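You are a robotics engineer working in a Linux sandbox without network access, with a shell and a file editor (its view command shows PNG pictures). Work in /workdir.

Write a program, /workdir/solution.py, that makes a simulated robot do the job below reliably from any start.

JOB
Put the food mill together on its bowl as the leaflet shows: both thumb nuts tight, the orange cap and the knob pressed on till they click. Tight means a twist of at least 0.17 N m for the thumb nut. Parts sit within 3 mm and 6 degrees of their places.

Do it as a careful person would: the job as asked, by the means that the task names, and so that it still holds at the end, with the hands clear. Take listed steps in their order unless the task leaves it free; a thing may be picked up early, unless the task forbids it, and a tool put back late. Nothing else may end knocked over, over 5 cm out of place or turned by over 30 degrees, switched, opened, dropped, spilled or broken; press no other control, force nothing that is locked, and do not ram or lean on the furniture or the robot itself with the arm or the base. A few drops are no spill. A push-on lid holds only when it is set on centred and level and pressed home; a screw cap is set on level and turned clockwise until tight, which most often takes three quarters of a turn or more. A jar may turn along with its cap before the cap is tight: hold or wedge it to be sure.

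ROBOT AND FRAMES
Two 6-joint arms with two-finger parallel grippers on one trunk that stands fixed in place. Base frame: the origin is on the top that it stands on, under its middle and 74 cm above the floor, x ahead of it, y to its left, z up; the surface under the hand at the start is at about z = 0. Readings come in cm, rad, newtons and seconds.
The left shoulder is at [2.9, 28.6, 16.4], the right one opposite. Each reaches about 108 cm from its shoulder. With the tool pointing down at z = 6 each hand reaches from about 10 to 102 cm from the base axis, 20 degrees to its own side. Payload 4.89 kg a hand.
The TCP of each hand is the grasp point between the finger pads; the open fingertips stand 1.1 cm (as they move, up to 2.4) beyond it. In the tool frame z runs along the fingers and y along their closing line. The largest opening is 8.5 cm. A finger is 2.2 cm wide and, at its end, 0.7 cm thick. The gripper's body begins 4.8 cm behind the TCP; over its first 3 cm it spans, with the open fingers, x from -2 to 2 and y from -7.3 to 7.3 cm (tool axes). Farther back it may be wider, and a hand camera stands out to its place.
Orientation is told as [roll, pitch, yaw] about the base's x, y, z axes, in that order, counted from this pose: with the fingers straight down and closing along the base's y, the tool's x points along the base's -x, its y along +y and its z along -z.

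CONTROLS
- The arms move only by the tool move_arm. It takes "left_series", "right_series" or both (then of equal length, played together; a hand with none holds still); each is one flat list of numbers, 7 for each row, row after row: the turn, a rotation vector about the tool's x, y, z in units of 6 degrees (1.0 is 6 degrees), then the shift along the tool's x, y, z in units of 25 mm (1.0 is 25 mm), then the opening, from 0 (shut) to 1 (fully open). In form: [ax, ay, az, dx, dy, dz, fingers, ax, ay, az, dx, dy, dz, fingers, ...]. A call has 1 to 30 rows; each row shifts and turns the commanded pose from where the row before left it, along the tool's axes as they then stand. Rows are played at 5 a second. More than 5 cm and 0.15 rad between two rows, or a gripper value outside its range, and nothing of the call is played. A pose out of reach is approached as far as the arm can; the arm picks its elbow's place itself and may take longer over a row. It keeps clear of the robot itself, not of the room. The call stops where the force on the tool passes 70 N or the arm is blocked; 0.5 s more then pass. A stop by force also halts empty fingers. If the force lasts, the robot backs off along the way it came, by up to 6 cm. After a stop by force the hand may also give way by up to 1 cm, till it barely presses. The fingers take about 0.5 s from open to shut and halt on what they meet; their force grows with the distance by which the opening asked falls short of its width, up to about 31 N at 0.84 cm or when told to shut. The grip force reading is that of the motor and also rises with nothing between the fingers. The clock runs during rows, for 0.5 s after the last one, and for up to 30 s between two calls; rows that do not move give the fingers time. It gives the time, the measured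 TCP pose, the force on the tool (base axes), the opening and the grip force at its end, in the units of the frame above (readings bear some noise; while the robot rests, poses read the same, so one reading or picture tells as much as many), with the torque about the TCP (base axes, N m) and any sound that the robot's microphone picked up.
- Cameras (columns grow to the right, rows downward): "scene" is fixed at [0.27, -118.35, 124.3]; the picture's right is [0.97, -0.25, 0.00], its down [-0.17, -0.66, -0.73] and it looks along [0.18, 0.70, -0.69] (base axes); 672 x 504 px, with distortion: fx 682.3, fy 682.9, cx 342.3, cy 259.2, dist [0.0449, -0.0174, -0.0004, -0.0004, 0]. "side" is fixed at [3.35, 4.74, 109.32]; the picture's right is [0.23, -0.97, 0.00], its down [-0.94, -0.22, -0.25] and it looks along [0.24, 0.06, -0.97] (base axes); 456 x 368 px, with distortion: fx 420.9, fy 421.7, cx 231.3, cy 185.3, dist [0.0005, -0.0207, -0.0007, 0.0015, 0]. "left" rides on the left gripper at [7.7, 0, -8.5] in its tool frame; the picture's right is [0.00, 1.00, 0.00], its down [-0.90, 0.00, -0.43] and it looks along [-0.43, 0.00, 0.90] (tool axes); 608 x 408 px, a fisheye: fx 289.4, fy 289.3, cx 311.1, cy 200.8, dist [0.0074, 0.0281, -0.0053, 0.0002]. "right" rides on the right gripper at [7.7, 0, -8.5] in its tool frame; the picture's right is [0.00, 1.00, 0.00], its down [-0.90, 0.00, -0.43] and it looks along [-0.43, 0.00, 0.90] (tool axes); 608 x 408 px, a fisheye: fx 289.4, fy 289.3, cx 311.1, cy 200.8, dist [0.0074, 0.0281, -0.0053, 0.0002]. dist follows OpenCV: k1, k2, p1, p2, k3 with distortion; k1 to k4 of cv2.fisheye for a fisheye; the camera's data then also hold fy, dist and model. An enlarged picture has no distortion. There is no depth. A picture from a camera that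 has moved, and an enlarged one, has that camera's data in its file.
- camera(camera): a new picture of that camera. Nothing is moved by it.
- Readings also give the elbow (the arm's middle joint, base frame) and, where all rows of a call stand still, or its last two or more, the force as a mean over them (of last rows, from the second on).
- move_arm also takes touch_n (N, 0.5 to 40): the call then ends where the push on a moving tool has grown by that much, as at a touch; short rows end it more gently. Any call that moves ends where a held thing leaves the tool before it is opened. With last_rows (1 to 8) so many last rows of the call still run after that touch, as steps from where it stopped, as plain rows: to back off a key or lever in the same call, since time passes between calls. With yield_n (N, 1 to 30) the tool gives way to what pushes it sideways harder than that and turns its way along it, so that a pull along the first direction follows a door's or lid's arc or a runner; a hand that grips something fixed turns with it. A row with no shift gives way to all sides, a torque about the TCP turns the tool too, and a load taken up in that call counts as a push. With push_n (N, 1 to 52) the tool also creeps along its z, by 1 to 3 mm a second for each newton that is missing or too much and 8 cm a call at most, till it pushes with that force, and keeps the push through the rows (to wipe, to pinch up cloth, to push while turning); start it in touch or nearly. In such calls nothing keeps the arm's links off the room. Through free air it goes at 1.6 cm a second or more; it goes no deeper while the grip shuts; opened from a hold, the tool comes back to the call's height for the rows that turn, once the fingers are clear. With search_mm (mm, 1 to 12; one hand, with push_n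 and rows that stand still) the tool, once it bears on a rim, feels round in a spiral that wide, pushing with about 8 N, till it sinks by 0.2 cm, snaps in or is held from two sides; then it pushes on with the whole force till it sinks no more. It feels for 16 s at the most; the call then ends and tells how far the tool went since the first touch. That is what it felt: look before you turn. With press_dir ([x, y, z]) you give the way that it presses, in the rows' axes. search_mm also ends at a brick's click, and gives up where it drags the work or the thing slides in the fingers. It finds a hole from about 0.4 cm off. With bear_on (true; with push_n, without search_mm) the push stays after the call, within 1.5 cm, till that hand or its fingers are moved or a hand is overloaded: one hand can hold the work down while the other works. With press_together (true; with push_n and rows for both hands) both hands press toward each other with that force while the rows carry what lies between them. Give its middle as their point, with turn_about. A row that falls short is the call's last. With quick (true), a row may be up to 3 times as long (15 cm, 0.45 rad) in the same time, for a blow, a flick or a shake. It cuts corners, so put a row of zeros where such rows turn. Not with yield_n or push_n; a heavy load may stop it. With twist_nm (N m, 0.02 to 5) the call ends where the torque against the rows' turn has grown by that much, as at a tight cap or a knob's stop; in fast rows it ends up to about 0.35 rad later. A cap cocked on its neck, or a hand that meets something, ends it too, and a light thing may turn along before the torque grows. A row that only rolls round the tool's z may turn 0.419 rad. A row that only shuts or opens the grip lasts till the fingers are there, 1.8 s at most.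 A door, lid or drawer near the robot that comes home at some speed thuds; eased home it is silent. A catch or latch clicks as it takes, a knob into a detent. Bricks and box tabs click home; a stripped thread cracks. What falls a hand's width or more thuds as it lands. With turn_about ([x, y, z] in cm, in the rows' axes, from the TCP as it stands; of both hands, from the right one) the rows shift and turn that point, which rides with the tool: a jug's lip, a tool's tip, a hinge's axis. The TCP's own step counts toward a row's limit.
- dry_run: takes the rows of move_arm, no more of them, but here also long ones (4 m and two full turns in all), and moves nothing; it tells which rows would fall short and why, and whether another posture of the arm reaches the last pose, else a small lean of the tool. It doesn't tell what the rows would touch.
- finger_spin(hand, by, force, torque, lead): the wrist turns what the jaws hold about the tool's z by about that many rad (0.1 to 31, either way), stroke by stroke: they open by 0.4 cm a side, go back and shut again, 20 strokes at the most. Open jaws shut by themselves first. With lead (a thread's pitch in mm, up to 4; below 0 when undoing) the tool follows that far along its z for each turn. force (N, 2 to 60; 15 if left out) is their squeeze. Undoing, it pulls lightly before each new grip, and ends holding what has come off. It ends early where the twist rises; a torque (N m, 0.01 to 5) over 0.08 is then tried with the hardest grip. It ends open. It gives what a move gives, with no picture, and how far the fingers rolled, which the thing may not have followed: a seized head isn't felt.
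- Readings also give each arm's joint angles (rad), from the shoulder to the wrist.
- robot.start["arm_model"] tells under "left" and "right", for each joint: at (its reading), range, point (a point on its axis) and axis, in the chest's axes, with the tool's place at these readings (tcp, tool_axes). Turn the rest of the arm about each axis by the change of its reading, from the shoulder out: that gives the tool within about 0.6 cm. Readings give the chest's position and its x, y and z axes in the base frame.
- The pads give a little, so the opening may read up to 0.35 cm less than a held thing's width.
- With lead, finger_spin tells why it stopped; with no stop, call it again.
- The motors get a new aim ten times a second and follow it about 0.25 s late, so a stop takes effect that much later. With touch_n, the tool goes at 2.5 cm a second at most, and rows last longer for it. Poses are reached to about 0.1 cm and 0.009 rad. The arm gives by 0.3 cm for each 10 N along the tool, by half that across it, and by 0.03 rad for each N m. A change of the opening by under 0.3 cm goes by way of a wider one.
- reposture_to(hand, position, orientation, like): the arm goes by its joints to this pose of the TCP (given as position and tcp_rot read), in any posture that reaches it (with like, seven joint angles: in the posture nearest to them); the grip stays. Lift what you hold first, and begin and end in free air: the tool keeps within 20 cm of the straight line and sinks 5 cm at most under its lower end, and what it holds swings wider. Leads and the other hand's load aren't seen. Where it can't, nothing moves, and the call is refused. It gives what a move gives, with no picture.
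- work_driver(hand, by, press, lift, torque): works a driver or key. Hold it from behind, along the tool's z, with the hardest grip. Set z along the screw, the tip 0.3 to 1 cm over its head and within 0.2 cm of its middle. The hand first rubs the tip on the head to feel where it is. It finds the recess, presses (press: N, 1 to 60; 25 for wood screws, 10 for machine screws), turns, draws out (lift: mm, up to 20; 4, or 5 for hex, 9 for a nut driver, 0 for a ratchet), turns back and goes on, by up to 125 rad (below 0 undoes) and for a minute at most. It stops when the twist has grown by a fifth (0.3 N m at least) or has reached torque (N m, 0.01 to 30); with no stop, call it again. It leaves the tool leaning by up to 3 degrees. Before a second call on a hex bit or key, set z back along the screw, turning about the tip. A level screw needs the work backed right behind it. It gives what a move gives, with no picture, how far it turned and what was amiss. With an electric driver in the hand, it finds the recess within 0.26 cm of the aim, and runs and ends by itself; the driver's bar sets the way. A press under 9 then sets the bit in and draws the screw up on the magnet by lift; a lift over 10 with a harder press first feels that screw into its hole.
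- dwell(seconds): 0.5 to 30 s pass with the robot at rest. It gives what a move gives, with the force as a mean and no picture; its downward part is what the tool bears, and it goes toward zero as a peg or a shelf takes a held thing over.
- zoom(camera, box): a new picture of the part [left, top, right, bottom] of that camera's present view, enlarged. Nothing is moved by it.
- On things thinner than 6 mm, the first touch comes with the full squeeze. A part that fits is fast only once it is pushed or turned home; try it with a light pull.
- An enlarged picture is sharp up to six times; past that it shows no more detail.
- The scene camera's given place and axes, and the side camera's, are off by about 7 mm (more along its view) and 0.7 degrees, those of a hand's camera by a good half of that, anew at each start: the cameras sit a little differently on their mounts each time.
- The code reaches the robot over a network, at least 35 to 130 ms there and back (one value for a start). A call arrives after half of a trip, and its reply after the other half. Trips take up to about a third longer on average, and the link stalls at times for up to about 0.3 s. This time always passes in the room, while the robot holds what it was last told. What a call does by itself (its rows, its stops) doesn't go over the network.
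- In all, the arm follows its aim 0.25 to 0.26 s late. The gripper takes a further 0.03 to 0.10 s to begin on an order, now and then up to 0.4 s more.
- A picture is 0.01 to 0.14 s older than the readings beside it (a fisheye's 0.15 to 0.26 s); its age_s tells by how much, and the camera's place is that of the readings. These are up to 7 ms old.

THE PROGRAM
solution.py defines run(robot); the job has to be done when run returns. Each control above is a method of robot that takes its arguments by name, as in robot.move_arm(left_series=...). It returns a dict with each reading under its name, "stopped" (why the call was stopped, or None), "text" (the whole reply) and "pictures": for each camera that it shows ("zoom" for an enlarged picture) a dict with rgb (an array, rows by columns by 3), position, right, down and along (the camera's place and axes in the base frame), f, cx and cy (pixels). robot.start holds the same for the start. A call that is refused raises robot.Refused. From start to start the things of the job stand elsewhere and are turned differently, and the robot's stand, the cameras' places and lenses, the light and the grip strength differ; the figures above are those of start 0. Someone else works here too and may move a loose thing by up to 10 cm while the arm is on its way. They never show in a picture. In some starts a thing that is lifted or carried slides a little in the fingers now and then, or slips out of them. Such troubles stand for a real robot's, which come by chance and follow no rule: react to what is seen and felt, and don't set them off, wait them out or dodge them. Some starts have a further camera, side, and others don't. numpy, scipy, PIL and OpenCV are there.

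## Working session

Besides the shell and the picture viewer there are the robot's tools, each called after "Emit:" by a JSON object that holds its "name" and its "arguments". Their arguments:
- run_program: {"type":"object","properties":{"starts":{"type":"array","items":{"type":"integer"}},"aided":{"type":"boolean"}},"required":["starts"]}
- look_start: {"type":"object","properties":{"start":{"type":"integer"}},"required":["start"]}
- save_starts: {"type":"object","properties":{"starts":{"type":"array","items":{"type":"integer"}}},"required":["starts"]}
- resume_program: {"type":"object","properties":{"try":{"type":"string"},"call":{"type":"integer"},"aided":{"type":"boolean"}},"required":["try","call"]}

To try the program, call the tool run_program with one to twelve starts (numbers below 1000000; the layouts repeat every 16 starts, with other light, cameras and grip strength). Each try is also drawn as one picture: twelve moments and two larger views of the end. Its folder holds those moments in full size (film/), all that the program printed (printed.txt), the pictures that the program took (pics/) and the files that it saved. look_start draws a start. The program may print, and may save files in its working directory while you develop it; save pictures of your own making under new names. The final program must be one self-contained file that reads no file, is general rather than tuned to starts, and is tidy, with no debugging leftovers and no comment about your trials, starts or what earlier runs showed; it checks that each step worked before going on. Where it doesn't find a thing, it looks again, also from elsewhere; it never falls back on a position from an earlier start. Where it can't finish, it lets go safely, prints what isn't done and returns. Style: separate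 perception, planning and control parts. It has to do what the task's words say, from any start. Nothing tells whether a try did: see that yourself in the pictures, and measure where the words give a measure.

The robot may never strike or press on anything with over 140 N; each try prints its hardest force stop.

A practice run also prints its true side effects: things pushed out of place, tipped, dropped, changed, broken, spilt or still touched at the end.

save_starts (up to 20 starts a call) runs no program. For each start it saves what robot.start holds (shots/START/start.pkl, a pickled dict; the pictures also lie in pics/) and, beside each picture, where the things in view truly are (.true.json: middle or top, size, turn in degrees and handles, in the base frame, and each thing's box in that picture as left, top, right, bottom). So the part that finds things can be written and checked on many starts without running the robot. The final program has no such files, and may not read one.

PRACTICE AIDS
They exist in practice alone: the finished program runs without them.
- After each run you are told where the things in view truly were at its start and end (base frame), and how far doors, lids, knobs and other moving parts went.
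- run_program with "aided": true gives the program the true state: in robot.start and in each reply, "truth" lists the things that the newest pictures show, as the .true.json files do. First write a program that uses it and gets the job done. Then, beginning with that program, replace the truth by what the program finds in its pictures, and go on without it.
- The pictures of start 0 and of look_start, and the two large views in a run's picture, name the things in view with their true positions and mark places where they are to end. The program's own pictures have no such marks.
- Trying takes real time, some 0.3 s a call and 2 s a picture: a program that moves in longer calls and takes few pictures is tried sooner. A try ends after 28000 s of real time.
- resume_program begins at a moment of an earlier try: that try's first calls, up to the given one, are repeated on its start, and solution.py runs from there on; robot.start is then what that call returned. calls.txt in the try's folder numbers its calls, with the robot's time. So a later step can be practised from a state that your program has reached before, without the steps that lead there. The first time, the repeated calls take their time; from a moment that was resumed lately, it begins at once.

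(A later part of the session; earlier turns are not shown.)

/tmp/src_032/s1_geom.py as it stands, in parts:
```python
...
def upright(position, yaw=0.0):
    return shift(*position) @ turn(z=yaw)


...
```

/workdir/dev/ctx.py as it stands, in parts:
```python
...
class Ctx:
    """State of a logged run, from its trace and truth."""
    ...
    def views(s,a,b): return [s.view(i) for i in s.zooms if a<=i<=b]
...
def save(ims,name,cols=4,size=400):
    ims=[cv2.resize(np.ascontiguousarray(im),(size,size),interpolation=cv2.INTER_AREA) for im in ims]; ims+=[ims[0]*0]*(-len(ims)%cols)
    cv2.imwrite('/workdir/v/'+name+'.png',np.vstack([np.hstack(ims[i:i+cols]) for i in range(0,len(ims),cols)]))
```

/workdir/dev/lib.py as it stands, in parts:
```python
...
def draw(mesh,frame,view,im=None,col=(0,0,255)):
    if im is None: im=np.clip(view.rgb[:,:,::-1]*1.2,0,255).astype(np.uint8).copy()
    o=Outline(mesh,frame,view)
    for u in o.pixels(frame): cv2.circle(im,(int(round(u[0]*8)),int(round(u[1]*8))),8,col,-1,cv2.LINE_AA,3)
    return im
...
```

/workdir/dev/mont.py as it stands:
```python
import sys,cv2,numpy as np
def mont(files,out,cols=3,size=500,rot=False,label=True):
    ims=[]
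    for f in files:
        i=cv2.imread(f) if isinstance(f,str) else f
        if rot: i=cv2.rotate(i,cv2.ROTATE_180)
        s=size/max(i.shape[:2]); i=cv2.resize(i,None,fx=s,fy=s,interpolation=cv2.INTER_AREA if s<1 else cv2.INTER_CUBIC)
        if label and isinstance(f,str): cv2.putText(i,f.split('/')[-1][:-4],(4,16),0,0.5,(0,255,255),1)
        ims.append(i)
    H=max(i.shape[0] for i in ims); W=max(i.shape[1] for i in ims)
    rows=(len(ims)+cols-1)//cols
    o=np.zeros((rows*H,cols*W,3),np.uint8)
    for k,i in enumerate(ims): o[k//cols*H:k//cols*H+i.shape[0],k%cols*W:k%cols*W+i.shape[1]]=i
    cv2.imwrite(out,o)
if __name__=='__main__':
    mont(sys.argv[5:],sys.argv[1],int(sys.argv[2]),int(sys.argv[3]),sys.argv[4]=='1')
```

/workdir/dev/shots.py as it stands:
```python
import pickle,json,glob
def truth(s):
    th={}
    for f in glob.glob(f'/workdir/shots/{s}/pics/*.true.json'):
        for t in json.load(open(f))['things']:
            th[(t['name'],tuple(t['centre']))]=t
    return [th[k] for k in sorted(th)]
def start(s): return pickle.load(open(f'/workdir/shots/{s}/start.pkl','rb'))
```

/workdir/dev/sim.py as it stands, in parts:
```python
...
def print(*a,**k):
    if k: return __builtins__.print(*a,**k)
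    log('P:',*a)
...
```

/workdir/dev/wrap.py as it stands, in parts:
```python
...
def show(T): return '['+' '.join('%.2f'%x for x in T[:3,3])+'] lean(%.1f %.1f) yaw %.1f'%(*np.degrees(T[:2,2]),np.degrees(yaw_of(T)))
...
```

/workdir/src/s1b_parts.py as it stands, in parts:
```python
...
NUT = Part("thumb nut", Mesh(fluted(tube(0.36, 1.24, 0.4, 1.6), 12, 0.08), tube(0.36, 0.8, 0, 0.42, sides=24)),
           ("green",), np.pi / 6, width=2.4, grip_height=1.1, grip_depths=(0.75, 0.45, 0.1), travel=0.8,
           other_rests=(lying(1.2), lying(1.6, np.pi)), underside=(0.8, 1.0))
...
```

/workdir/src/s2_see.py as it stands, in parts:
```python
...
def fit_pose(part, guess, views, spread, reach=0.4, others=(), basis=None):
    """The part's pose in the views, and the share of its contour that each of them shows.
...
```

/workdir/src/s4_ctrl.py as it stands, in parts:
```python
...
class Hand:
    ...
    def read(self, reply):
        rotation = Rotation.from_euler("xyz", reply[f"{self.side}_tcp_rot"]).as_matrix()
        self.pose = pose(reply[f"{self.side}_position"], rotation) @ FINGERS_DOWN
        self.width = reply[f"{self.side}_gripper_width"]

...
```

```bash
cd /workdir; for s in 74 75; do echo == $s; grep -n -B14 -A6 'PRINT crank' runs/034_start$s/trace.txt | cut -c1-230; grep -A40 'PRINT crank' runs/034_start$s/trace.txt | grep -v '^    ' | tail -n +6 | head -22 | cut -c1-230; done
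```

```text
== 74
169-#412 t924 refit(hopper,.,0.05) -> ([23.72 8.34 5.20] lean(-0.0 -0.0) yaw 160.0 0.74) hopper was [23.81 8.33 5.20] lean(0.0 0.0) yaw 160.2
170-#412 t924 glance(left,(0 -6 6)) -> True hopper [23.72 8.34 5.20] lean(0.0 0.0) yaw 160.0 sc0.70
171-#415 t928 hold_handle() -> None w2.19 F[-0.4  0.9  0.4] hopper [23.72 8.34 5.20] lean(0.0 0.0) yaw 159.8 sc0.70
172-#418 t935 watch_load(right) -> True w2.23 held [23.64 8.22 18.82] lean(0.2 -0.1) yaw 159.2
173-#420 t936 refit(hopper,.,0.00) -> ([23.76 8.31 5.20] lean(0.0 -0.0) yaw 159.8 0.73) hopper was [23.72 8.34 5.20] lean(0.0 0.0) yaw 159.8
174-#420 t936 glance(right,(0 0 6)) -> True hopper [23.76 8.31 5.20] lean(0.0 0.0) yaw 159.8 sc0.70
175-#421 t936 line_up(right,[23.77 8.29 12.87] lean(0.0 0.0) yaw 159.2) -> [23.66 8.12 12.87] lean(0.0 0.0) yaw 159.2 w2.23 held [23.64 8.22 18.82] lean(0.2 -0.1) yaw 159.2
176-#425 t941 feel_down(3.40) -> True z17.49 F[ 0.1  0.4 -0.4] [23.69 8.08 15.02] lean(0.1 -0.0) yaw 159.2 
177-#429 t946 feel_down(3.00) -> True z16.60 F[ 0.4 -0.3 -0.6] [23.79 8.17 14.13] lean(0.1 -0.0) yaw 159.2 
178-#433 t951 feel_down(2.11) -> True z15.39 F[0.5 0.7 0.7] [23.71 8.23 12.92] lean(0.1 -0.0) yaw 159.2 
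179-#433 t951 insert(right,[23.66 8.12 12.87] lean(0.0 0.0) yaw 159.2) -> None w2.23 held [23.71 8.23 12.92] lean(0.1 -0.0) yaw 159.2
180-#446 t968 inspect(right,crank) -> . crank [23.78 8.37 12.80] lean(-2.8 -0.0) yaw 160.5 sc0.64 | hopper [23.71 8.28 5.20] lean(0.0 0.0) yaw 159.9 sc0.70
181-#446 t968 ! check(right,crank) the crank does not sit in its place
182-#446 t968 ! put_on(crank) the crank does not sit in its place
183:#446 t968 PRINT crank: the crank does not sit in its place
184-#446 t968 > free_hands()
185-#447 t972 free_hands() -> None 
186-#471 t993 > take_stock(.)
187-#471 t993 take_stock(.) -> None room 74.0 72.5 -46.0
188-    bowl [23.71 8.28 0.00] lean(0.0 0.0) yaw 0.0 sc0.74
189-    hopper [23.71 8.28 5.20] lean(0.0 0.0) yaw 159.9 sc0.70
#479 t1013 inspect(right,crank) -> . crank [23.80 8.37 12.81] lean(-2.9 0.4) yaw 160.5 sc0.59 | hopper [23.75 8.30 5.20] lean(0.0 0.0) yaw 160.0 sc0.69
#479 t1013 > put_on(crank)
#479 t1013 return_to(crank) -> right 
#487 t1021 inspect(right,crank) -> . crank [23.79 8.34 12.84] lean(-3.0 0.7) yaw 160.4 sc0.65 | hopper [23.77 8.28 5.20] lean(0.0 0.0) yaw 160.1 sc0.71
#487 t1021 check(right,crank) -> None d[-0.017 -0.271 -0.028] r[-0.50 2.93 1.28]
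#487 t1021 put_on(crank) -> None 
#487 t1021 > put_on(orange cap)
#491 t1026 refit(small tray,.) -> ([37.99 -17.98 -0.06] lean(0.2 0.1) yaw -90.1 0.64) small tray was [37.97 -18.03 -0.06] lean(0.2 0.1) yaw -90.0
#491 t1026 follow_trays(right,orange cap) -> None  92.1 |  -90.1
#494 t1031 locate(right,orange cap) -> . orange cap [45.39 -8.39 0.44] lean(0.0 0.0) yaw -0.0 sc0.84
#494 t1031 > pick(right,orange cap,[-0.00 -0.00 2.68] lean(0.0 0.0) yaw -105.0,.)
#504 t1044 watch_load(right) -> True w1.75 held [45.41 -8.31 3.42] lean(-0.2 0.2) yaw -0.1
#504 t1044 pick(right,orange cap,[-0.00 -0.00 2.68] lean(0.0 0.0) yaw -105.0,.) -> None w1.75 held [45.41 -8.31 3.42] lean(-0.2 0.2) yaw -0.1
#507 t1050 watch_load(right) -> True w1.75 held [23.66 8.34 18.98] lean(-0.1 -0.1) yaw -19.8
#509 t1051 refit(hopper,.,0.05) -> ([23.74 8.31 5.20] lean(0.0 0.0) yaw 159.9 0.71) hopper was [23.77 8.28 5.20] lean(0.0 0.0) yaw 160.1
#509 t1051 glance(right,(0 0 6)) -> True hopper [23.74 8.31 5.20] lean(0.0 0.0) yaw 159.9 sc0.71
#510 t1051 line_up(right,[23.71 8.36 14.27] lean(0.0 0.0) yaw -19.9) -> [23.74 8.38 14.27] lean(0.0 0.0) yaw -20.1 w1.75 held [23.66 8.34 18.97] lean(-0.1 -0.1) yaw -19.8
#514 t1057 feel_down(1.90) -> True z17.10 F[-0.3  0.1  0.4] [23.81 8.40 14.43] lean(-0.1 -0.1) yaw -19.8 
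#514 t1057 insert(right,[23.74 8.38 14.27] lean(0.0 0.0) yaw -20.1) -> None w1.75 held [23.81 8.40 14.43] lean(-0.1 -0.1) yaw -19.8
#516 t1059 > press_on(right,orange cap)
#522 t1068 HEARD snap
#522 t1068 feel_down(1.20) -> True z18.37 F[-0.4 -0.5  0.8]  snap
== 75
158-#389 t928 refit(hopper,.,0.05) -> ([24.80 3.00 5.20] lean(0.0 -0.0) yaw 170.8 0.73) hopper was [24.79 3.00 5.20] lean(0.0 0.0) yaw 170.2
159-#389 t928 glance(left,(0 -6 6)) -> True hopper [24.80 3.00 5.20] lean(0.0 0.0) yaw 170.8 sc0.67
160-#392 t932 hold_handle() -> None w2.18 F[0.5 1.2 0.7] hopper [24.80 3.00 5.20] lean(0.0 0.0) yaw 170.9 sc0.67
161-#395 t940 watch_load(right) -> True w2.24 held [24.58 3.02 18.90] lean(-0.1 0.1) yaw 170.7
162-#397 t942 refit(hopper,.,0.00) -> ([24.84 2.94 5.20] lean(-0.0 -0.0) yaw 170.9 0.70) hopper was [24.80 3.00 5.20] lean(0.0 0.0) yaw 170.9
163-#397 t942 glance(right,(0 0 6)) -> True hopper [24.84 2.94 5.20] lean(0.0 0.0) yaw 170.9 sc0.67
164-#398 t942 line_up(right,[24.67 2.91 12.86] lean(-0.0 -0.0) yaw 170.7) -> [24.72 2.71 12.86] lean(0.0 0.0) yaw 170.7 w2.24 held [24.58 3.02 18.90] lean(-0.1 0.1) yaw 170.7
165-#402 t948 feel_down(3.40) -> True z16.61 F[ 0.8  1.1 -0.8] [24.83 2.75 14.11] lean(-0.2 0.0) yaw 170.7 
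166-#406 t952 feel_down(2.10) -> True z16.68 F[-0.6 -0.1 -0.4] [24.86 2.72 14.18] lean(-0.1 0.1) yaw 170.7 
167-#410 t957 feel_down(2.17) -> True z15.29 F[ 1.   2.3 -2.7] [24.76 2.90 12.79] lean(-0.1 0.0) yaw 170.7 
168-#410 t957 insert(right,[24.72 2.71 12.86] lean(0.0 0.0) yaw 170.7) -> None w2.24 held [24.76 2.90 12.79] lean(-0.1 0.0) yaw 170.7
169-#423 t974 inspect(right,crank) -> . crank [24.83 2.99 12.80] lean(-3.1 -1.1) yaw 170.1 sc0.63 | hopper [24.79 2.94 5.20] lean(0.0 0.0) yaw 170.2 sc0.70
170-#423 t974 ! check(right,crank) the crank does not sit in its place
171-#423 t974 ! put_on(crank) the crank does not sit in its place
172:#423 t974 PRINT crank: the crank does not sit in its place
173-#423 t974 > free_hands()
174-#424 t979 free_hands() -> None 
175-#449 t1003 > take_stock(.)
176-#449 t1003 take_stock(.) -> None room 69.0 67.5 -48.9
177-    bowl [24.79 2.94 0.00] lean(0.0 0.0) yaw 0.0 sc0.71
178-    hopper [24.79 2.94 5.20] lean(0.0 0.0) yaw 170.2 sc0.70
#457 t1019 inspect(right,crank) -> . crank [24.83 2.95 12.81] lean(-2.9 0.2) yaw 170.2 sc0.68 | hopper [24.83 2.94 5.20] lean(0.0 0.0) yaw 170.5 sc0.70
#457 t1019 > put_on(crank)
#458 t1021 return_to(crank) -> right 
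#466 t1030 inspect(right,crank) -> . crank [24.84 2.92 12.86] lean(-3.1 1.5) yaw 170.3 sc0.70 | hopper [24.85 2.99 5.20] lean(0.0 0.0) yaw 171.0 sc0.69
#466 t1030 check(right,crank) -> None d[-0.081 -0.179 0.008] r[0.86 3.21 -1.18]
#466 t1030 put_on(crank) -> None 
#466 t1030 > put_on(orange cap)
#470 t1035 refit(small tray,.) -> ([32.83 -23.08 -0.08] lean(-0.0 0.2) yaw -89.7 0.58) small tray was [32.86 -23.17 -0.08] lean(-0.0 0.2) yaw -90.2
#470 t1035 follow_trays(right,orange cap) -> None  92.1 |  -89.7
#473 t1040 locate(right,orange cap) -> . orange cap [20.54 -16.22 0.00] lean(0.0 0.0) yaw -0.0 sc0.88
#473 t1040 > pick(right,orange cap,[-0.00 0.00 3.48] lean(0.0 0.0) yaw 180.0,.)
#483 t1055 watch_load(right) -> True w1.76 held [20.61 -16.14 2.88] lean(-0.0 -0.4) yaw -0.2
#483 t1055 pick(right,orange cap,[-0.00 0.00 3.48] lean(0.0 0.0) yaw 180.0,.) -> None w1.76 held [20.61 -16.14 2.88] lean(-0.0 -0.4) yaw -0.2
#486 t1061 watch_load(right) -> True w1.76 held [24.63 3.11 18.84] lean(-0.0 0.2) yaw 51.2
#488 t1062 refit(hopper,.,0.05) -> ([24.82 2.96 5.20] lean(0.0 0.0) yaw 170.2 0.70) hopper was [24.85 2.99 5.20] lean(0.0 0.0) yaw 171.0
#488 t1062 glance(right,(0 0 6)) -> True hopper [24.82 2.96 5.20] lean(0.0 0.0) yaw 170.2 sc0.69
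#489 t1062 line_up(right,[24.77 2.96 14.29] lean(0.0 0.0) yaw 51.0) -> [24.79 2.97 14.29] lean(0.0 0.0) yaw 50.2 w1.76 held [24.63 3.11 18.84] lean(-0.0 0.2) yaw 51.2
#494 t1070 feel_down(1.90) -> True z17.92 F[0.  0.7 1.4] [24.81 2.95 14.38] lean(-0.0 0.2) yaw 50.2 
#494 t1070 insert(right,[24.79 2.97 14.29] lean(0.0 0.0) yaw 50.2) -> None w1.76 held [24.81 2.95 14.38] lean(-0.0 0.2) yaw 50.2
#496 t1072 > press_on(right,orange cap)
#502 t1080 feel_down(1.20) -> True z18.37 F[ 0.4 -0.1 -0.1]  
#503 t1082 press(4,.) -> None z18.36 F[-0.3  0.1  2.3] 
```

```bash
cd /workdir; grep -v '^    ' runs/034_start72/trace.txt | awk -F'[# ]' '($2>=55 && $2<=215) ' | cut -c1-200; 
```

```text
#56 t86 > take_stock(.)
#56 t86 take_stock(.) -> None room 69.0 77.5 -46.0
#56 t86 > put_on(hopper)
#59 t120 follow_trays(left,bowl) -> None  86.9 |  -90.0
#62 t124 locate(left,bowl) -> . bowl [28.66 13.75 0.03] lean(0.0 0.0) yaw -0.0 sc0.73
#62 t124 choose_layout() -> None right 0
#65 t159 follow_trays(left,hopper) -> None  86.9 |  -90.0
#68 t162 locate(left,hopper) -> . hopper [36.69 46.00 0.43] lean(0.0 0.0) yaw -93.7 sc0.68
#68 t162 > pick(left,hopper,[-5.62 -2.99 6.61] lean(12.0 6.4) yaw 118.0,.)
#78 t179 watch_load(left) -> True w0.50 held [36.64 46.02 3.32] lean(-0.1 -0.3) yaw -92.9
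#78 t179 pick(left,hopper,[-5.62 -2.99 6.61] lean(12.0 6.4) yaw 118.0,.) -> None w0.50 held [36.64 46.02 3.32] lean(-0.1 -0.3) yaw -92.9
#82 t197 watch_load(left) -> True w0.57 held [27.52 15.45 10.62] lean(3.5 -7.2) yaw 5.3
#84 t200 refit(bowl,.) -> ([28.67 13.79 0.00] lean(0.0 -0.0) yaw 0.0 0.60) bowl was [28.66 13.75 0.00] lean(0.0 0.0) yaw 0.0
#84 t200 line_up(left,[28.66 13.75 5.20] lean(-0.0 -0.0) yaw 0.0) -> [28.66 13.75 5.20] lean(0.0 0.0) yaw 0.0 w0.57 held [27.51 15.45 10.62] lean(3.5 -7.2) yaw 5.3
#89 t207 feel_down(2.80) -> True z12.86 F[ 0.2 -0.1 -0.9] [28.67 13.68 6.06] lean(-0.2 -0.0) yaw -0.4 
#93 t211 feel_down(1.71) -> True z13.21 F[-0.1  0.1 -1.1] [28.86 13.78 6.41] lean(-0.2 -0.0) yaw -0.4 
#97 t215 feel_down(2.06) -> True z13.01 F[ 0.1  0.3 -1.9] [28.68 13.93 6.21] lean(-0.2 -0.0) yaw -0.4 
#101 t220 feel_down(1.86) -> True z12.78 F[-0.9  0.4 -1.9] [28.57 13.73 6.00] lean(-0.4 0.1) yaw -0.4 
#106 t225 feel_down(1.65) -> True z12.84 F[ 0.8 -0.3 -1. ] [28.60 13.61 6.01] lean(0.1 -0.1) yaw 0.2 
#110 t229 feel_down(1.66) -> True z12.84 F[ 0.4 -0.2 -1.8] [28.71 13.59 6.00] lean(0.2 -0.1) yaw 0.1 
#114 t233 feel_down(1.65) -> True z12.84 F[ 0.4  0.2 -0.5] [28.93 13.81 6.01] lean(0.2 -0.2) yaw 0.2 
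#118 t238 feel_down(1.66) -> True z12.81 F[ 0.8  0.7 -0.9] [28.82 13.83 5.98] lean(-0.0 0.2) yaw -0.0 
#122 t242 feel_down(1.63) -> True z12.88 F[ 0.   0.7 -0.9] [28.63 14.07 6.06] lean(0.2 -0.2) yaw 0.1 
#126 t246 feel_down(1.71) -> True z12.83 F[ 0.8 -1.  -0.9] [28.51 13.85 6.01] lean(0.2 -0.2) yaw -0.0 
#130 t251 feel_down(1.66) -> True z12.82 F[ 0.1  0.7 -1.9] [28.45 13.81 6.00] lean(0.2 -0.2) yaw -0.0 
#134 t255 feel_down(1.65) -> True z12.83 F[-0.2 -0.4 -2.2] [28.41 13.50 6.01] lean(0.2 -0.2) yaw -0.0 
#138 t259 feel_down(1.66) -> True z12.85 F[ 0.   0.1 -1.5] [28.60 13.57 5.99] lean(0.4 0.0) yaw 0.1 
#142 t264 feel_down(1.64) -> True z12.83 F[-1.1 -0.5 -1.1] [28.79 13.52 5.99] lean(0.3 -0.0) yaw 0.1 
#146 t268 feel_down(1.64) -> True z12.83 F[-0.9 -0.1 -0.1] [28.94 13.72 5.99] lean(0.2 0.1) yaw 0.1 
#146 t268 ! insert(left,[28.66 13.75 5.20] lean(0.0 0.0) yaw 0.0) it does not go down to its seat
#146 t268 ! put_on(hopper) it does not go down to its seat
#146 t268 PRINT hopper: it does not go down to its seat
#146 t268 > free_hands()
#147 t271 > set_down(left,.)
#149 t277 feel_down(3.30) -> True z7.48 F[ 0.2 -0.3  0.2] [12.05 18.05 0.67] lean(0.0 -0.2) yaw -0.3 
#151 t280 set_down(left,.) -> None 
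#152 t284 free_hands() -> None 
#176 t306 > take_stock(.)
#176 t306 take_stock(.) -> None room 69.0 77.5 -46.0
#176 t306 > put_on(hopper)
#180 t338 follow_trays(left,bowl) -> None  87.1 |  -90.3
#183 t343 locate(left,bowl) -> . bowl [28.75 13.89 0.03] lean(0.0 0.0) yaw -0.0 sc0.75
#183 t343 choose_layout() -> None right 10
#186 t376 follow_trays(left,hopper) -> None  87.1 |  -90.3
#189 t388 locate(left,hopper) -> . hopper [11.96 18.74 0.01] lean(0.0 0.0) yaw 1.1 sc0.70
#189 t388 > pick(left,hopper,[-5.62 -2.99 6.61] lean(12.0 6.4) yaw 118.0,.)
#199 t402 watch_load(left) -> True w0.50 held [12.06 18.74 2.90] lean(0.3 -0.3) yaw 1.2
#199 t402 pick(left,hopper,[-5.62 -2.99 6.61] lean(12.0 6.4) yaw 118.0,.) -> None w0.50 held [12.06 18.74 2.90] lean(0.3 -0.3) yaw 1.2
#202 t408 watch_load(left) -> True w0.50 held [28.76 13.75 10.51] lean(0.0 0.2) yaw 9.7
#204 t409 refit(bowl,.) -> ([28.77 13.91 0.00] lean(-0.0 0.0) yaw 0.0 0.81) bowl was [28.75 13.89 0.00] lean(0.0 0.0) yaw 0.0
#204 t409 line_up(left,[28.75 13.89 5.20] lean(0.0 -0.0) yaw 10.0) -> [28.75 13.89 5.20] lean(0.0 0.0) yaw 10.0 w0.50 held [28.76 13.75 10.51] lean(0.0 0.2) yaw 9.7
#208 t416 feel_down(2.80) -> True z11.78 F[-0.7  0.2  0.4] [28.77 13.93 5.23] lean(-0.3 -0.1) yaw 9.8 
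#208 t416 insert(left,[28.75 13.89 5.20] lean(0.0 0.0) yaw 10.0) -> None w0.50 held [28.77 13.93 5.23] lean(-0.3 -0.1) yaw 9.8
```

```bash
cd /workdir; grep -E -v '^    (bowl|hopper|sieve|paddle|sleeve|bridge|crank|orange|knob|large|small)' runs/034_start72/trace.txt | awk -F'[# ]' '($2>=380 && $2<=440) || ($2>=495 && $2<=560) || /^    /' | cut -c1-200; for s in 67 73; do echo; grep -E -v '^    (bowl|hopper|thumb|paddle|sleeve|bridge|crank|orange|knob|large|small)' runs/034_start$s/trace.txt | awk -F'[# ]' '($2>=100 && $2<=150) || /^    /' | cut -c1-200; done; cat dev/ctx.py dev/plan1.py dev/why.py
```

```text
    thumb nut [15.86 -13.11 0.30] lean(0.0 0.0) yaw -0.7 sc0.77
    thumb nut [45.42 -17.10 -0.15] lean(-0.4 0.2) yaw -2.1 sc0.73
    thumb nut [15.87 -13.13 0.28] lean(0.0 -0.1) yaw 0.1 sc0.78
    thumb nut [45.37 -17.07 -0.05] lean(-0.1 0.1) yaw 0.8 sc0.69
#380 t684 inspect(left,bridge bar) -> . bridge bar [28.69 13.73 12.21] lean(-0.2 -0.1) yaw -170.1 sc0.89 | hopper [28.76 13.79 5.20] lean(0.0 0.0) yaw 9.9 sc0.70
#380 t684 check(left,bridge bar) -> None d[-0.072 -0.055 0.015] r[0.27 0.04 -179.94]
#380 t684 put_on(bridge bar) -> None 
#380 t684 > put_on(thumb nut)
#383 t690 follow_trays(left,thumb nut) -> None  87.1 |  -90.3
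#386 t695 locate(left,thumb nut) -> . thumb nut [15.82 -13.09 0.02] lean(0.0 0.0) yaw 2.9 sc0.46
#386 t695 > pick(left,thumb nut,[-0.00 -0.00 2.69] lean(0.0 0.0) yaw -165.0,.)
#390 t706 ! pick(left,thumb nut,[-0.00 -0.00 2.69] lean(0.0 0.0) yaw -165.0,.) the thumb nut is no longer where it was
#390 t706 ! put_on(thumb nut) the thumb nut is no longer where it was
#390 t706 PRINT thumb nut: the thumb nut is no longer where it was
#390 t706 > free_hands()
#391 t712 free_hands() -> None 
#415 t734 > take_stock(.)
#415 t734 take_stock(.) -> None room 69.0 77.5 -46.0
    thumb nut [45.48 -17.07 -0.15] lean(-0.2 0.1) yaw -4.1 sc0.72
    thumb nut [11.30 -17.08 0.26] lean(0.2 0.1) yaw 0.2 sc0.67
#421 t756 inspect(left) -> . hopper [28.77 13.85 5.20] lean(0.0 0.0) yaw 9.8 sc0.71
#421 t756 > put_on(thumb nut)
#426 t767 refit(small tray,.) -> ([33.09 -13.00 -0.01] lean(0.0 -0.7) yaw -90.3 0.58) small tray was [32.97 -13.15 -0.01] lean(-0.0 -0.7) yaw -90.1
#426 t767 follow_trays(right,thumb nut) -> None  86.9 |  -90.3
#429 t772 locate(right,thumb nut) -> . thumb nut [45.35 -17.00 -0.03] lean(0.0 0.0) yaw 2.6 sc0.65
#429 t772 > pick(right,thumb nut,[0.07 -0.00 2.77] lean(14.8 -0.0) yaw -0.0,.)
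#439 t789 watch_load(right) -> True w2.35 held [45.18 -17.00 3.20] lean(0.3 -0.2) yaw 3.1
#439 t789 pick(right,thumb nut,[0.07 -0.00 2.77] lean(14.8 -0.0) yaw -0.0,.) -> None w2.35 held [45.18 -17.00 3.20] lean(0.3 -0.2) yaw 3.1
#439 t789 > set_down(right,.,.)
#497 t1037 inspect(left,thumb nut) -> . hopper [28.82 13.87 5.20] lean(0.0 0.0) yaw 9.7 sc0.71 | thumb nut [36.43 15.12 12.75] lean(0.9 0.1) yaw 6.5 sc0.75
#497 t1037 check(left,thumb nut) -> None d[0.013 -0.043 -0.053] r[0.03 0.89 -3.18]
#497 t1037 put_on(thumb nut) -> None 
#497 t1037 > put_on(thumb nut)
#501 t1046 follow_trays(right,thumb nut) -> None  86.9 |  -90.3
#504 t1049 ! locate(right,thumb nut) the thumb nut is no longer where it was
#504 t1049 ! put_on(thumb nut) the thumb nut is no longer where it was
#504 t1049 PRINT thumb nut: the thumb nut is no longer where it was
#504 t1049 > free_hands()
#505 t1056 free_hands() -> None 
#529 t1078 > take_stock(.)
#529 t1078 take_stock(.) -> None room 69.0 77.5 -46.0
    thumb nut [36.45 15.20 12.75] lean(0.9 0.1) yaw 6.9 sc0.75
    thumb nut [11.29 -17.07 0.21] lean(0.1 0.1) yaw -1.3 sc0.68
#535 t1097 inspect(left) -> . hopper [28.81 13.80 5.20] lean(0.0 0.0) yaw 10.3 sc0.66
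#535 t1097 > put_on(thumb nut)
#539 t1106 follow_trays(right,thumb nut) -> None  86.9 |  -90.1
#542 t1110 locate(right,thumb nut) -> . thumb nut [11.17 -17.08 0.03] lean(0.0 0.0) yaw -7.2 sc0.48
#542 t1110 > pick(right,thumb nut,[0.21 0.36 2.64] lean(-7.4 -12.8) yaw -120.0,.)
#552 t1124 watch_load(right) -> True w2.40 held [11.20 -17.11 3.11] lean(-0.2 0.2) yaw -14.2
#552 t1124 pick(right,thumb nut,[0.21 0.36 2.64] lean(-7.4 -12.8) yaw -120.0,.) -> None w2.40 held [11.20 -17.11 3.11] lean(-0.2 0.2) yaw -14.2
#552 t1124 > set_down(right,.,.)
#554 t1130 feel_down(3.30) -> True z2.68 F[0.2 0.1 0.1] [13.95 -14.01 -0.05] lean(0.2 -0.2) yaw -0.1 
#556 t1132 set_down(right,.,.) -> None 
#560 t1144 follow_trays(left,thumb nut) -> None  86.9 |  -90.1

    sieve disc [33.49 30.70 0.45] lean(0.3 0.4) yaw -0.0 sc0.91
#102 t196 locate(left,sieve disc) -> . sieve disc [33.53 30.72 0.40] lean(0.0 0.0) yaw 0.0 sc0.86
#102 t196 > pick(left,sieve disc,[-0.00 0.00 3.10] lean(0.0 0.0) yaw 180.0,.)
#106 t204 ! pick(left,sieve disc,[-0.00 0.00 3.10] lean(0.0 0.0) yaw 180.0,.) the sieve disc is no longer where it was
#106 t204 ! put_on(sieve disc) the sieve disc is no longer where it was
#106 t204 PRINT sieve disc: the sieve disc is no longer where it was
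#106 t204 > free_hands()
#107 t206 free_hands() -> None 
#131 t229 > take_stock(.)
#131 t229 take_stock(.) -> None room 74.0 72.0 -46.0
    sieve disc [40.44 33.11 0.38] lean(0.4 0.3) yaw -0.0 sc0.89
#138 t273 inspect(right) -> . hopper [27.70 7.92 5.20] lean(0.0 0.0) yaw 160.8 sc0.73
#138 t273 > put_on(sieve disc)
#142 t284 follow_trays(left,sieve disc) -> None  84.9 |  -90.0
#145 t288 locate(left,sieve disc) -> . sieve disc [40.46 33.14 0.39] lean(0.0 0.0) yaw 0.0 sc0.87
#145 t288 > pick(left,sieve disc,[-0.00 -0.00 3.10] lean(0.0 0.0) yaw -150.0,.)

    sieve disc [23.10 25.14 0.41] lean(0.3 -0.1) yaw 0.0 sc0.91
#101 t208 follow_trays(left,sieve disc) -> None  90.3 |  -90.0
#104 t211 locate(left,sieve disc) -> . sieve disc [23.05 25.10 0.44] lean(0.0 0.0) yaw 0.0 sc0.90
#104 t211 > pick(left,sieve disc,[0.47 -0.13 3.53] lean(-14.3 3.8) yaw 165.0,.)
#108 t219 ! pick(left,sieve disc,[0.47 -0.13 3.53] lean(-14.3 3.8) yaw 165.0,.) the sieve disc is no longer where it was
#108 t219 ! put_on(sieve disc) the sieve disc is no longer where it was
#108 t219 PRINT sieve disc: the sieve disc is no longer where it was
#108 t219 > free_hands()
#109 t222 free_hands() -> None 
#133 t244 > take_stock(.)
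#133 t244 take_stock(.) -> None room 64.0 72.5 -48.1
    sieve disc [27.45 28.17 0.47] lean(0.1 0.3) yaw -0.0 sc0.90
#139 t276 inspect(left) -> . hopper [26.19 9.52 5.20] lean(0.0 0.0) yaw 24.3 sc0.70
#139 t276 > put_on(sieve disc)
#142 t281 follow_trays(left,sieve disc) -> None  90.4 |  -90.1
#145 t285 locate(left,sieve disc) -> . sieve disc [27.43 28.15 0.44] lean(0.0 0.0) yaw -0.0 sc0.84
#145 t285 > pick(left,sieve disc,[-0.00 0.00 3.10] lean(0.0 -0.0) yaw 120.0,.)
exec(open('/workdir/dev/lib.py').read()); exec(open('/workdir/dev/why.py').read())
import re as _re, os
class Ctx:
    """State of a logged run, from its trace and truth."""
    def __init__(s,run,start):
        s.d=glob.glob('/workdir/runs/%03d_start%d'%(run,start))[0]; s.log=loadlog(s.d); s.trace=open(s.d+'/trace.txt').read(); s.start=start
        s.rb=Replay(s.log); s.job=Job(s.rb); s.b=b=s.job.bench
        for side,v in _re.findall(r'calibrate\((\w+),\.\) -> None (d\[.*?\] r\[.*?\])',s.trace):
            x=list(map(float,_re.findall(r'-?\d+\.\d+',v))); getattr(b,side).optics.mount=CAMERA_MOUNT@shift(*x[:3])@turn(*np.radians(x[3:]))
        s.zooms=[i for i,(n,k,r) in enumerate(s.log) if n=='zoom']
        ov=[s.view(i) for i in s.zooms[:10]]
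        for h in b.hands: h.optics.balance([v for v in ov if v.optics is h.optics])
        b.room.measure(ov); b.room.clutter=0; b.room.right=-46
    def at(s,i):
        r=next(r for n,k,r in s.log[i::-1] if 'time' in r)
        for h in s.b.hands: h.read(r); h.opening=h.width
        return r
    def view(s,i):
        s.at(i); n,k,r=s.log[i]; s.rb.reply=r; return getattr(s.b,k['camera']).look((30,0,0),5,pause=0)
    def views(s,a,b): return [s.view(i) for i in s.zooms if a<=i<=b]
    def truth(s,i):
        tr={}
        for n,k,r in s.log[:i+1]:
            for name in {t['name'] for t in r.get('truth') or []}: 
                new=[t for t in r['truth'] if t['name']==name]
                if name=='thumb nut' and len(new)==1 and len(tr.get(name,[]))==2:
                    old=tr[name]; new.append(max(old,key=lambda t:np.linalg.norm(np.subtract(t['centre'],new[0]['centre']))))
                tr[name]=new
        return tr
    def place(s,i):
        tr=s.truth(i); s.at(i)
        for t in s.b.things+s.b.trays:
            ps=[tpose(x) for n,xs in tr.items() if NAMES.get(n) is t.part for x in xs]
            t.pose=ps[-1 if t is s.b.things[7] else 0] if ps else None
        s.b.hopper.seated=s.b.hopper.pose[2,3]>4
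    def lines(s,pat): return [(int(l.split()[0][1:]),l) for l in s.trace.splitlines() if l.startswith('#') and _re.search(pat,l)]
def save(ims,name,cols=4,size=400):
    ims=[cv2.resize(np.ascontiguousarray(im),(size,size),interpolation=cv2.INTER_AREA) for im in ims]; ims+=[ims[0]*0]*(-len(ims)%cols)
    cv2.imwrite('/workdir/v/'+name+'.png',np.vstack([np.hstack(ims[i:i+cols]) for i in range(0,len(ims),cols)]))
exec(open('/workdir/dev/lib.py').read())
def fake(s):
    rb=Replay(loadlog([d for d in SURVEYS if int(d[-2:])%16==s%16][0])); job=Job(rb); b=job.bench; tr=truths(s)
    if s%16==9:
        lg=pickle.load(open('/workdir/runs/029_start25/log.pkl','rb')); T={}
        for n,k,r in lg[:50]:
            for name in {t['name'] for t in r.get('truth') or []}:
                new=[t for t in r['truth'] if t['name']==name]
                if len(new)>=len(T.get(name,[])): T[name]=new
        tr=[(NAMES[n],tpose(t)) for n,ts in T.items() if n in NAMES for t in ts]
    for t in b.things+b.trays:
        ps=[p for q,p in tr if q is t.part]; t.pose=ps[-1 if t is b.things[7] else 0] if ps else None
    tray=b.trays[1].pose; b.room.back,b.room.left=tray[0,3]+36,tray[1,3]+90; b.room.clutter=0
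    t=[t for t in shots.truth(s%16) if 'leaflet' in t['name']][0]; b.room.leaflet=upright([*t['centre'][:2],0],np.radians(t['yaw']+90))@shift(x=-9.65)
    b.room.right=min(t.middle[1]-t.part.mesh.radius for t in b.standing())-9
    for h in b.hands: h.pose=b.parking(h)
    return job
if __name__=="__main__":
  for s in map(int,sys.argv[1:]):
    job=fake(s); b=job.bench; t0=time.time(); job.choose_layout(); out=[]
    head='%d t%.0f %s yaw %.0f grip %d'%(s%16,time.time()-t0,job.holder.side,np.degrees(job.mill_yaw),np.argmin([abs(g-job.handle_grip).sum() for g in HANDLE_GRIPS]))
    for t in b.things[1:]:
        c,h,tr=min(((lambda x:(x.cost,h,x))(job.transfer(h,t)) for h in job.workers(t)),key=lambda e:e[0])
        o='%s %s%.0f'%(t.part.name.split()[-1][:4],h.side[0],c)
        if not np.isfinite(c): o+='(stage %s)'%['%.0f'%plan_grip(job.spaces(h,HOPPER)[0],t).cost for h in b.hands]
        out.append(o); t.pose=job.seat_of(t); t.seated=True
    print(head,' '.join(out),'t%.0f'%(time.time()-t0),flush=True)
def why(space,tool,width):
    (u,f,j,h),ok=space.arm.balls(tool[None],width); bulk=np.concatenate([j,h[:,h[0,:,3]>1.2]],1)
    allb=np.concatenate([u[:,9:],f,j],1); g=space.gaps_of(allb)[0]; gh=space.gaps_of(h)[0]
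    return 'ok%d roll%.1f arm %.1f@%s hand %.2f@%s self %.1f %.1f other %.1f'%(ok[0],space.arm.states(tool[None])[0,5],g.min()-.5,allb[0,g.argmin()].round(),gh.min(),h[0,gh.argmin()].round(1),ball_gaps(bulk,u)[0]-1,ball_gaps(bulk[:,j.shape[1]:],f)[0]-1,ball_gaps(np.concatenate([u[:,-6:],f,bulk],1),space.other_arm[None])[0]-2)
```

```bash
cd /workdir; cat dev/pics.py; cat dev/lib.py | head -60; python3 dev/pics.py 34:72:383:390 34:72:501:504 34:72:539:546
```

```text
exec(open('/workdir/dev/ctx.py').read())
ims=[]
for spec in sys.argv[1:]:
    run,st,a,b=map(int,spec.split(':')); log=loadlog('/workdir/runs/%03d_start%d'%(run,st))
    for i in range(a,b+1):
        if log[i][0]=='zoom':
            p=log[i][2]['pictures']['zoom']; im=cv2.imread(p['rgb']); cv2.putText(im,'%d#%d'%(st,i),(10,40),0,1.3,(0,0,255),3); ims.append(im)
save(ims,'p',cols=min(4,len(ims)),size=380)
import glob,sys,pickle,time
sys.path.insert(0,'/workdir/dev')
for f in sorted(glob.glob('/workdir/src/s*.py')): exec(compile(open(f).read(),f,'exec'))
np.set_printoptions(precision=3,suppress=True,linewidth=160)
from mont import mont
import shots
def oldload(f,side='left',mount=None):
    p=pickle.load(open('/workdir/runs/'+f+'.pkl','rb'))
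    Rt=Rotation.from_matrix(np.c_[p['right'],p['down'],p['along']]).as_matrix()@CAMERA_MOUNT[:3,:3].T
    return View(p,pose(p['tcp'],Rt),CAMERA_MOUNT if mount is None else mount)
def draw(mesh,frame,view,im=None,col=(0,0,255)):
    if im is None: im=np.clip(view.rgb[:,:,::-1]*1.2,0,255).astype(np.uint8).copy()
    o=Outline(mesh,frame,view)
    for u in o.pixels(frame): cv2.circle(im,(int(round(u[0]*8)),int(round(u[1]*8))),8,col,-1,cv2.LINE_AA,3)
    return im
def show(T): return '['+' '.join('%.3f'%x for x in T[:3,3])+'] lean(%.1f %.1f) yaw %.1f'%(*np.degrees(T[:2,2]),np.degrees(yaw_of(T)))
def err(T): return 'd[%.3f %.3f %.3f] r[%.2f %.2f %.2f]'%(*T[:3,3],*np.degrees(turn_vector(T)))
NAMES={'puree bowl':BOWL,'mill hopper':HOPPER,'sieve disc':SIEVE,'mill paddle':PADDLE,'spacer sleeve':SLEEVE,'bridge bar':BRIDGE,'thumb nut':NUT,'mill crank':CRANK,'shaft cap':CAP,'crank knob':KNOB,'hopper tray':LARGE_TRAY,'crank tray':SMALL_TRAY}
def tpose(t):
    part=NAMES[t['name']]; c=list(t['centre'])
    if 'tray' in t['name']: return upright([c[0],c[1],0],np.radians(t['yaw']))
    return upright(c,np.radians(t['yaw']))@turn(y=np.radians(t['tilt']) if part is CRANK else 0)@shift(*-part.mesh.middle)
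def truths(s): return [(NAMES[t['name']],tpose(t)) for t in shots.truth(s%16) if t['name'] in NAMES]
def unpack(r):
    r=dict(r)
    if r.get('pictures'): r['pictures']={k:dict(p,rgb=cv2.imread(p['rgb'])[:,:,::-1] if isinstance(p['rgb'],str) else cv2.imdecode(p['rgb'],1)) for k,p in r['pictures'].items()}
    return r
def loadlog(d):
    log=pickle.load(open(d+'/log.pkl','rb')); files=sorted(glob.glob(d+'/pics/*zoom*.png'),key=lambda f:int(f.split('/')[-1].split('_')[0]))
    for n,k,r in log:
        for name,p in (r.get('pictures') or {}).items():
            if p['rgb'] is None: p['rgb']=files.pop(0) if name=='zoom' else d+'/pics/000_%s.png'%name
    return log
class Replay:
    class Refused(Exception): pass
    def __init__(s,log): s.start=unpack(log[0][2])
    def zoom(s,**k): return unpack(s.reply)
def logviews(d,mounts=None):
    """[(call, side, view)] of a run"""
    log=loadlog(d); rb=Replay(log); hands={s:Hand(rb,s,[]) for s in('left','right')}; out=[]; hands['left'].other,hands['right'].other=hands['right'],hands['left']
    for i,(n,k,r) in enumerate(log):
        if 'time' in r:
            for h in hands.values(): h.read(r)
        if n=='zoom':
            h=hands[k['camera']]; rb.reply=r
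            if mounts: h.optics.mount=mounts[h.side]
            v=h.look((30,0,0),5,pause=0); v.side=h.side
            out.append((i,h.side,v))
    return out
SURVEYS=sorted(glob.glob('/workdir/runs/02[34]_*'),key=lambda d:int(d.split('start')[1]))

def survey(d,cal=True):
    s=int(d.split('start')[1]); M=pickle.load(open('/workdir/dev/mounts.pkl','rb'))
    vs=[v for _,_,v in logviews(d,M[s] if cal else None)[:9 if '023' in d else 12]]
    for side in('left','right'):
        own=[v for v in vs if v.side==side]; own[0].optics.balance(own)
    return s,vs
COL={'wood':(40,90,140),'cream':(150,230,240),'green':(0,200,0),'orange':(0,120,255),'blue':(160,80,0),'grey':(220,220,220),'black':(255,0,255)}
def tintim(v,op=None):
    im=np.zeros_like(v.rgb)
```

View /workdir/v/p.png

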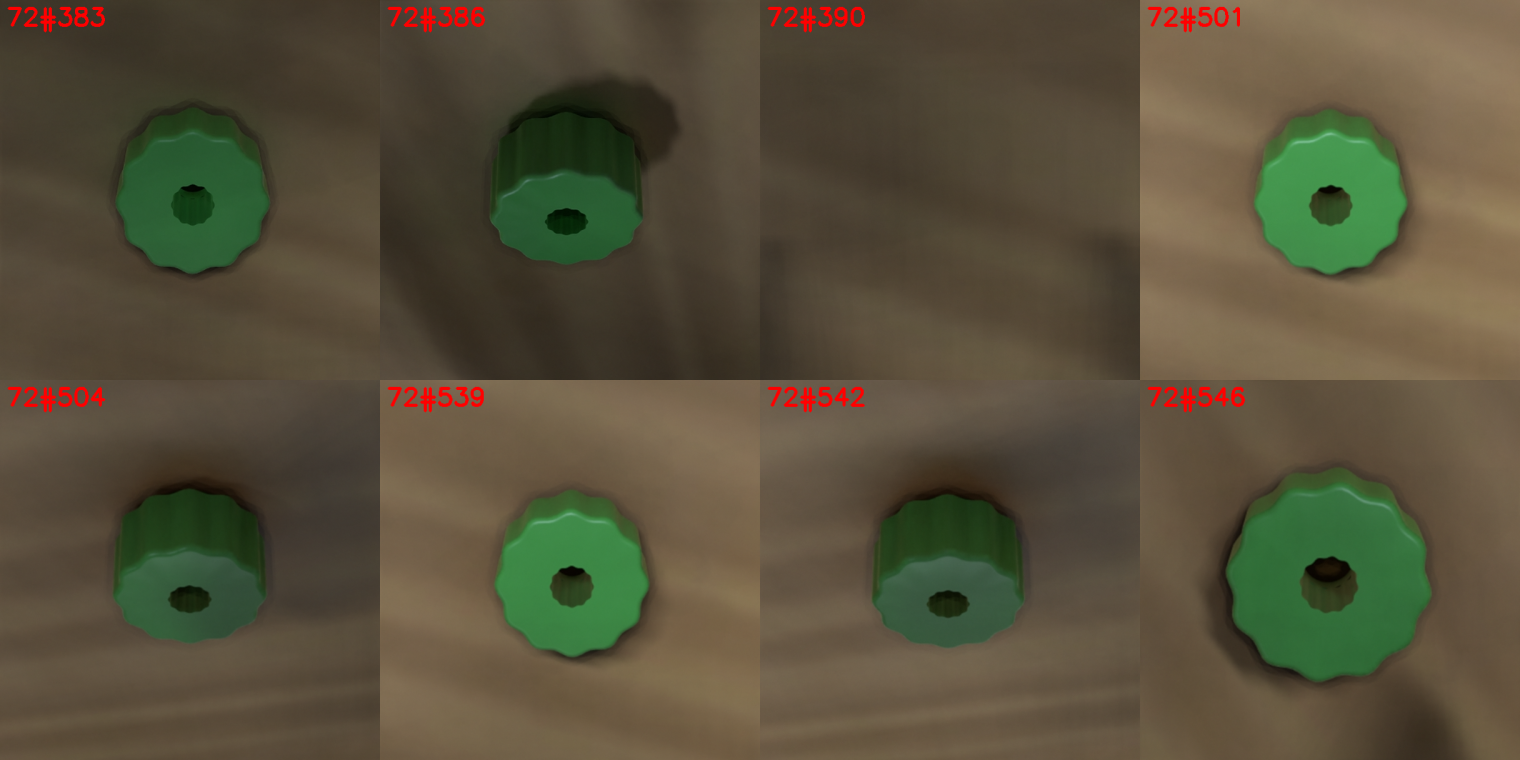

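```bash
cd /workdir; for p in "thumb nut" "orange cap" knob crank sleeve paddle "bridge bar" "sieve disc" hopper bowl; do echo -n "$p locate: "; grep -h -o -E "locate\([a-z]+,$p\) -> .* sc[0-9.]+" runs/03[2-4]_*/trace.txt | grep -o 'sc[0-9.]*$' | cut -c3- | sort -n | tr '\n' ' ' | cut -c1-150; echo; echo -n "   inspect: "; grep -h -E "^#[0-9]+ t[0-9]+ inspect" runs/03[2-4]_*/trace.txt | tr '|' '\n' | grep -E "(\. |^ )$p \[" | grep -o 'sc[0-9.]*' | cut -c3- | sort -n | tr '\n' ' ' | cut -c1-150; echo; done
cat > dev/q3.py <<'E'
exec(open('/workdir/dev/ctx.py').read())
c=Ctx(34,72); ims=[]
for a,b,xy in ((383,386,(15.82,-13.09)),(501,504,(11.17,-17.08)),(539,542,(11.17,-17.08))):
    vs=c.views(a,b)
    for yaw in (0,.13,.26,.39):
        g=upright([*xy,0],yaw); f,sh=fit_pose(NUT,g,vs,[.5,.5,.3,.05,.05,.1],.4)
        print(a,yaw,show(f),sh)
        if yaw==0: ims+=[draw(NUT.mesh,f,v)[100:-100,100:-100] for v in vs]
save(ims,'p',cols=3,size=500)
E
OMP_NUM_THREADS=1 python3 dev/q3.py
```

```text
thumb nut locate: 0.46 0.48 0.56 0.57 0.59 0.60 0.60 0.60 0.61 0.62 0.62 0.63 0.63 0.65 0.65 0.65 0.67 0.68 0.68 0.69 0.69 0.69 0.69 0.69 0.70 0.70 0.70 0.70 0.70 0.70 

   inspect: 0.38 0.45 0.46 0.46 0.52 0.52 0.57 0.59 0.59 0.60 0.61 0.62 0.63 0.63 0.64 0.68 0.68 0.69 0.69 0.70 0.70 0.71 0.71 0.71 0.72 0.72 0.72 0.73 0.73 0.73 

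orange cap locate: 0.65 0.66 0.67 0.67 0.71 0.72 0.72 0.72 0.73 0.76 0.76 0.76 0.77 0.77 0.78 0.78 0.79 0.79 0.80 0.81 0.81 0.81 0.82 0.82 0.84 0.84 0.84 0.84 0.85 0.88 

   inspect: 0.69 0.71 0.71 0.73 0.73 0.74 0.76 0.79 0.80 0.80 0.80 0.81 0.81 0.81 0.81 0.82 0.82 0.83 0.83 0.83 0.83 0.84 0.84 0.84 0.85 0.85 0.85 0.85 0.85 0.86 

knob locate: 0.61 0.67 0.68 0.69 0.71 0.72 0.72 0.75 0.75 0.76 0.76 0.77 0.77 0.78 0.79 0.80 0.80 0.80 0.81 0.81 0.82 0.82 0.82 0.83 0.86 0.86 0.90 

   inspect: 0.65 0.65 0.66 0.66 0.67 0.67 0.67 0.68 0.69 0.69 0.69 0.69 0.69 0.70 0.70 0.71 0.71 0.71 0.71 0.72 0.72 0.72 0.72 0.73 0.73 0.73 0.73 0.73 0.73 0.73 

crank locate: 0.54 0.54 0.55 0.55 0.55 0.56 0.57 0.58 0.66 0.68 0.72 0.73 0.73 0.75 0.76 0.76 0.76 0.76 0.77 0.77 0.78 0.78 0.78 0.78 0.79 0.79 0.79 0.79 0.79 0.79 

   inspect: 0.50 0.52 0.53 0.55 0.56 0.59 0.62 0.63 0.64 0.65 0.66 0.67 0.67 0.68 0.68 0.68 0.69 0.69 0.69 0.69 0.69 0.69 0.70 0.70 0.71 0.71 0.71 0.72 0.72 0.72 

sleeve locate: 0.47 0.65 0.69 0.69 0.70 0.70 0.71 0.71 0.71 0.72 0.72 0.72 0.72 0.73 0.73 0.73 0.73 0.76 0.77 0.77 0.77 0.77 0.78 0.78 0.79 0.79 0.79 0.79 0.80 0.81 

   inspect: 0.48 0.65 0.67 0.68 0.68 0.70 0.70 0.70 0.71 0.71 0.71 0.72 0.72 0.72 0.73 0.73 0.73 0.74 0.74 0.74 0.75 0.75 0.75 0.75 0.76 0.76 0.76 0.77 0.79 0.79 

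paddle locate: 0.79 0.80 0.80 0.80 0.80 0.80 0.80 0.81 0.81 0.81 0.82 0.83 0.83 0.83 0.83 0.83 0.83 0.83 0.83 0.83 0.84 0.84 0.85 0.85 0.86 0.86 0.86 0.87 0.87 0.88 

   inspect: 0.78 0.79 0.79 0.80 0.81 0.81 0.81 0.81 0.81 0.81 0.82 0.82 0.82 0.82 0.83 0.83 0.83 0.84 0.84 0.84 0.85 0.85 0.85 0.85 0.85 0.85 0.85 0.86 0.87 0.88 

bridge bar locate: 0.87 0.87 0.87 0.88 0.88 0.88 0.88 0.88 0.88 0.88 0.89 0.90 0.90 0.91 0.91 0.92 0.92 0.92 0.92 0.92 0.92 0.92 0.92 0.92 0.92 0.93 0.93 0.93 0.93 0.93 

   inspect: 0.84 0.84 0.84 0.86 0.86 0.86 0.86 0.87 0.87 0.87 0.87 0.87 0.87 0.88 0.88 0.88 0.88 0.89 0.89 0.89 0.89 0.90 0.90 0.90 0.90 0.91 0.91 0.91 0.93 0.93 

sieve disc locate: 0.83 0.83 0.83 0.83 0.84 0.84 0.84 0.84 0.84 0.85 0.85 0.85 0.86 0.86 0.86 0.86 0.86 0.86 0.87 0.87 0.87 0.87 0.88 0.88 0.88 0.88 0.88 0.88 0.89 0.89 

   inspect:                                                 0.63 0.65 0.67 0.68 0.69 0.69 0.70 0.71 0.71 0.71 0.72 0.73 0.74 0.75 0.76 0.76 0.76 0.77 0.77 0.77 0.

hopper locate: 0.62 0.63 0.64 0.64 0.65 0.65 0.65 0.65 0.65 0.65 0.66 0.66 0.66 0.66 0.67 0.67 0.67 0.67 0.67 0.67 0.67 0.68 0.68 0.68 0.68 0.68 0.68 0.68 0.68 0.68 

   inspect:             0.63 0.63 0.63 0.64 0.64 0.64 0.64 0.64 0.65 0.65 0.65 0.65 0.65 0.65 0.65 0.65 0.65 0.65 0.65 0.66 0.66 0.66 0.66 0.66 0.66 0.66 0.66 0.6

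bowl locate: 0.69 0.70 0.70 0.71 0.71 0.71 0.71 0.71 0.71 0.71 0.72 0.72 0.72 0.73 0.73 0.73 0.73 0.73 0.73 0.73 0.74 0.74 0.74 0.74 0.74 0.74 0.74 0.74 0.74 0.75 

   inspect: 
383 0 [15.809 -13.075 0.024] lean(0.8 -1.3) yaw 3.3 [0.4   0.512]
383 0.13 [15.807 -13.106 -0.014] lean(0.2 -0.5) yaw 14.2 [0.783 0.764]
383 0.26 [15.804 -13.101 -0.011] lean(0.4 -0.7) yaw 14.6 [0.778 0.775]
383 0.39 [15.802 -13.105 -0.012] lean(0.6 -0.5) yaw 14.7 [0.782 0.757]
501 0 [11.203 -17.090 -0.020] lean(2.5 -0.0) yaw -2.6 [0.376 0.498]
501 0.13 [11.217 -17.081 -0.029] lean(2.6 -0.3) yaw 15.3 [0.752 0.773]
501 0.26 [11.218 -17.085 -0.030] lean(2.6 -0.1) yaw 15.6 [0.751 0.767]
501 0.39 [11.218 -17.085 -0.030] lean(2.6 -0.1) yaw 15.8 [0.753 0.769]
539 0 [11.110 -17.045 0.036] lean(3.9 -1.2) yaw -0.9 [0.387 0.484]
539 0.13 [11.168 -17.071 0.005] lean(2.7 -0.3) yaw 15.2 [0.728 0.761]
539 0.26 [11.168 -17.071 0.005] lean(2.7 -0.2) yaw 15.4 [0.725 0.763]
539 0.39 [11.169 -17.071 0.004] lean(2.6 -0.2) yaw 15.7 [0.723 0.753]
```

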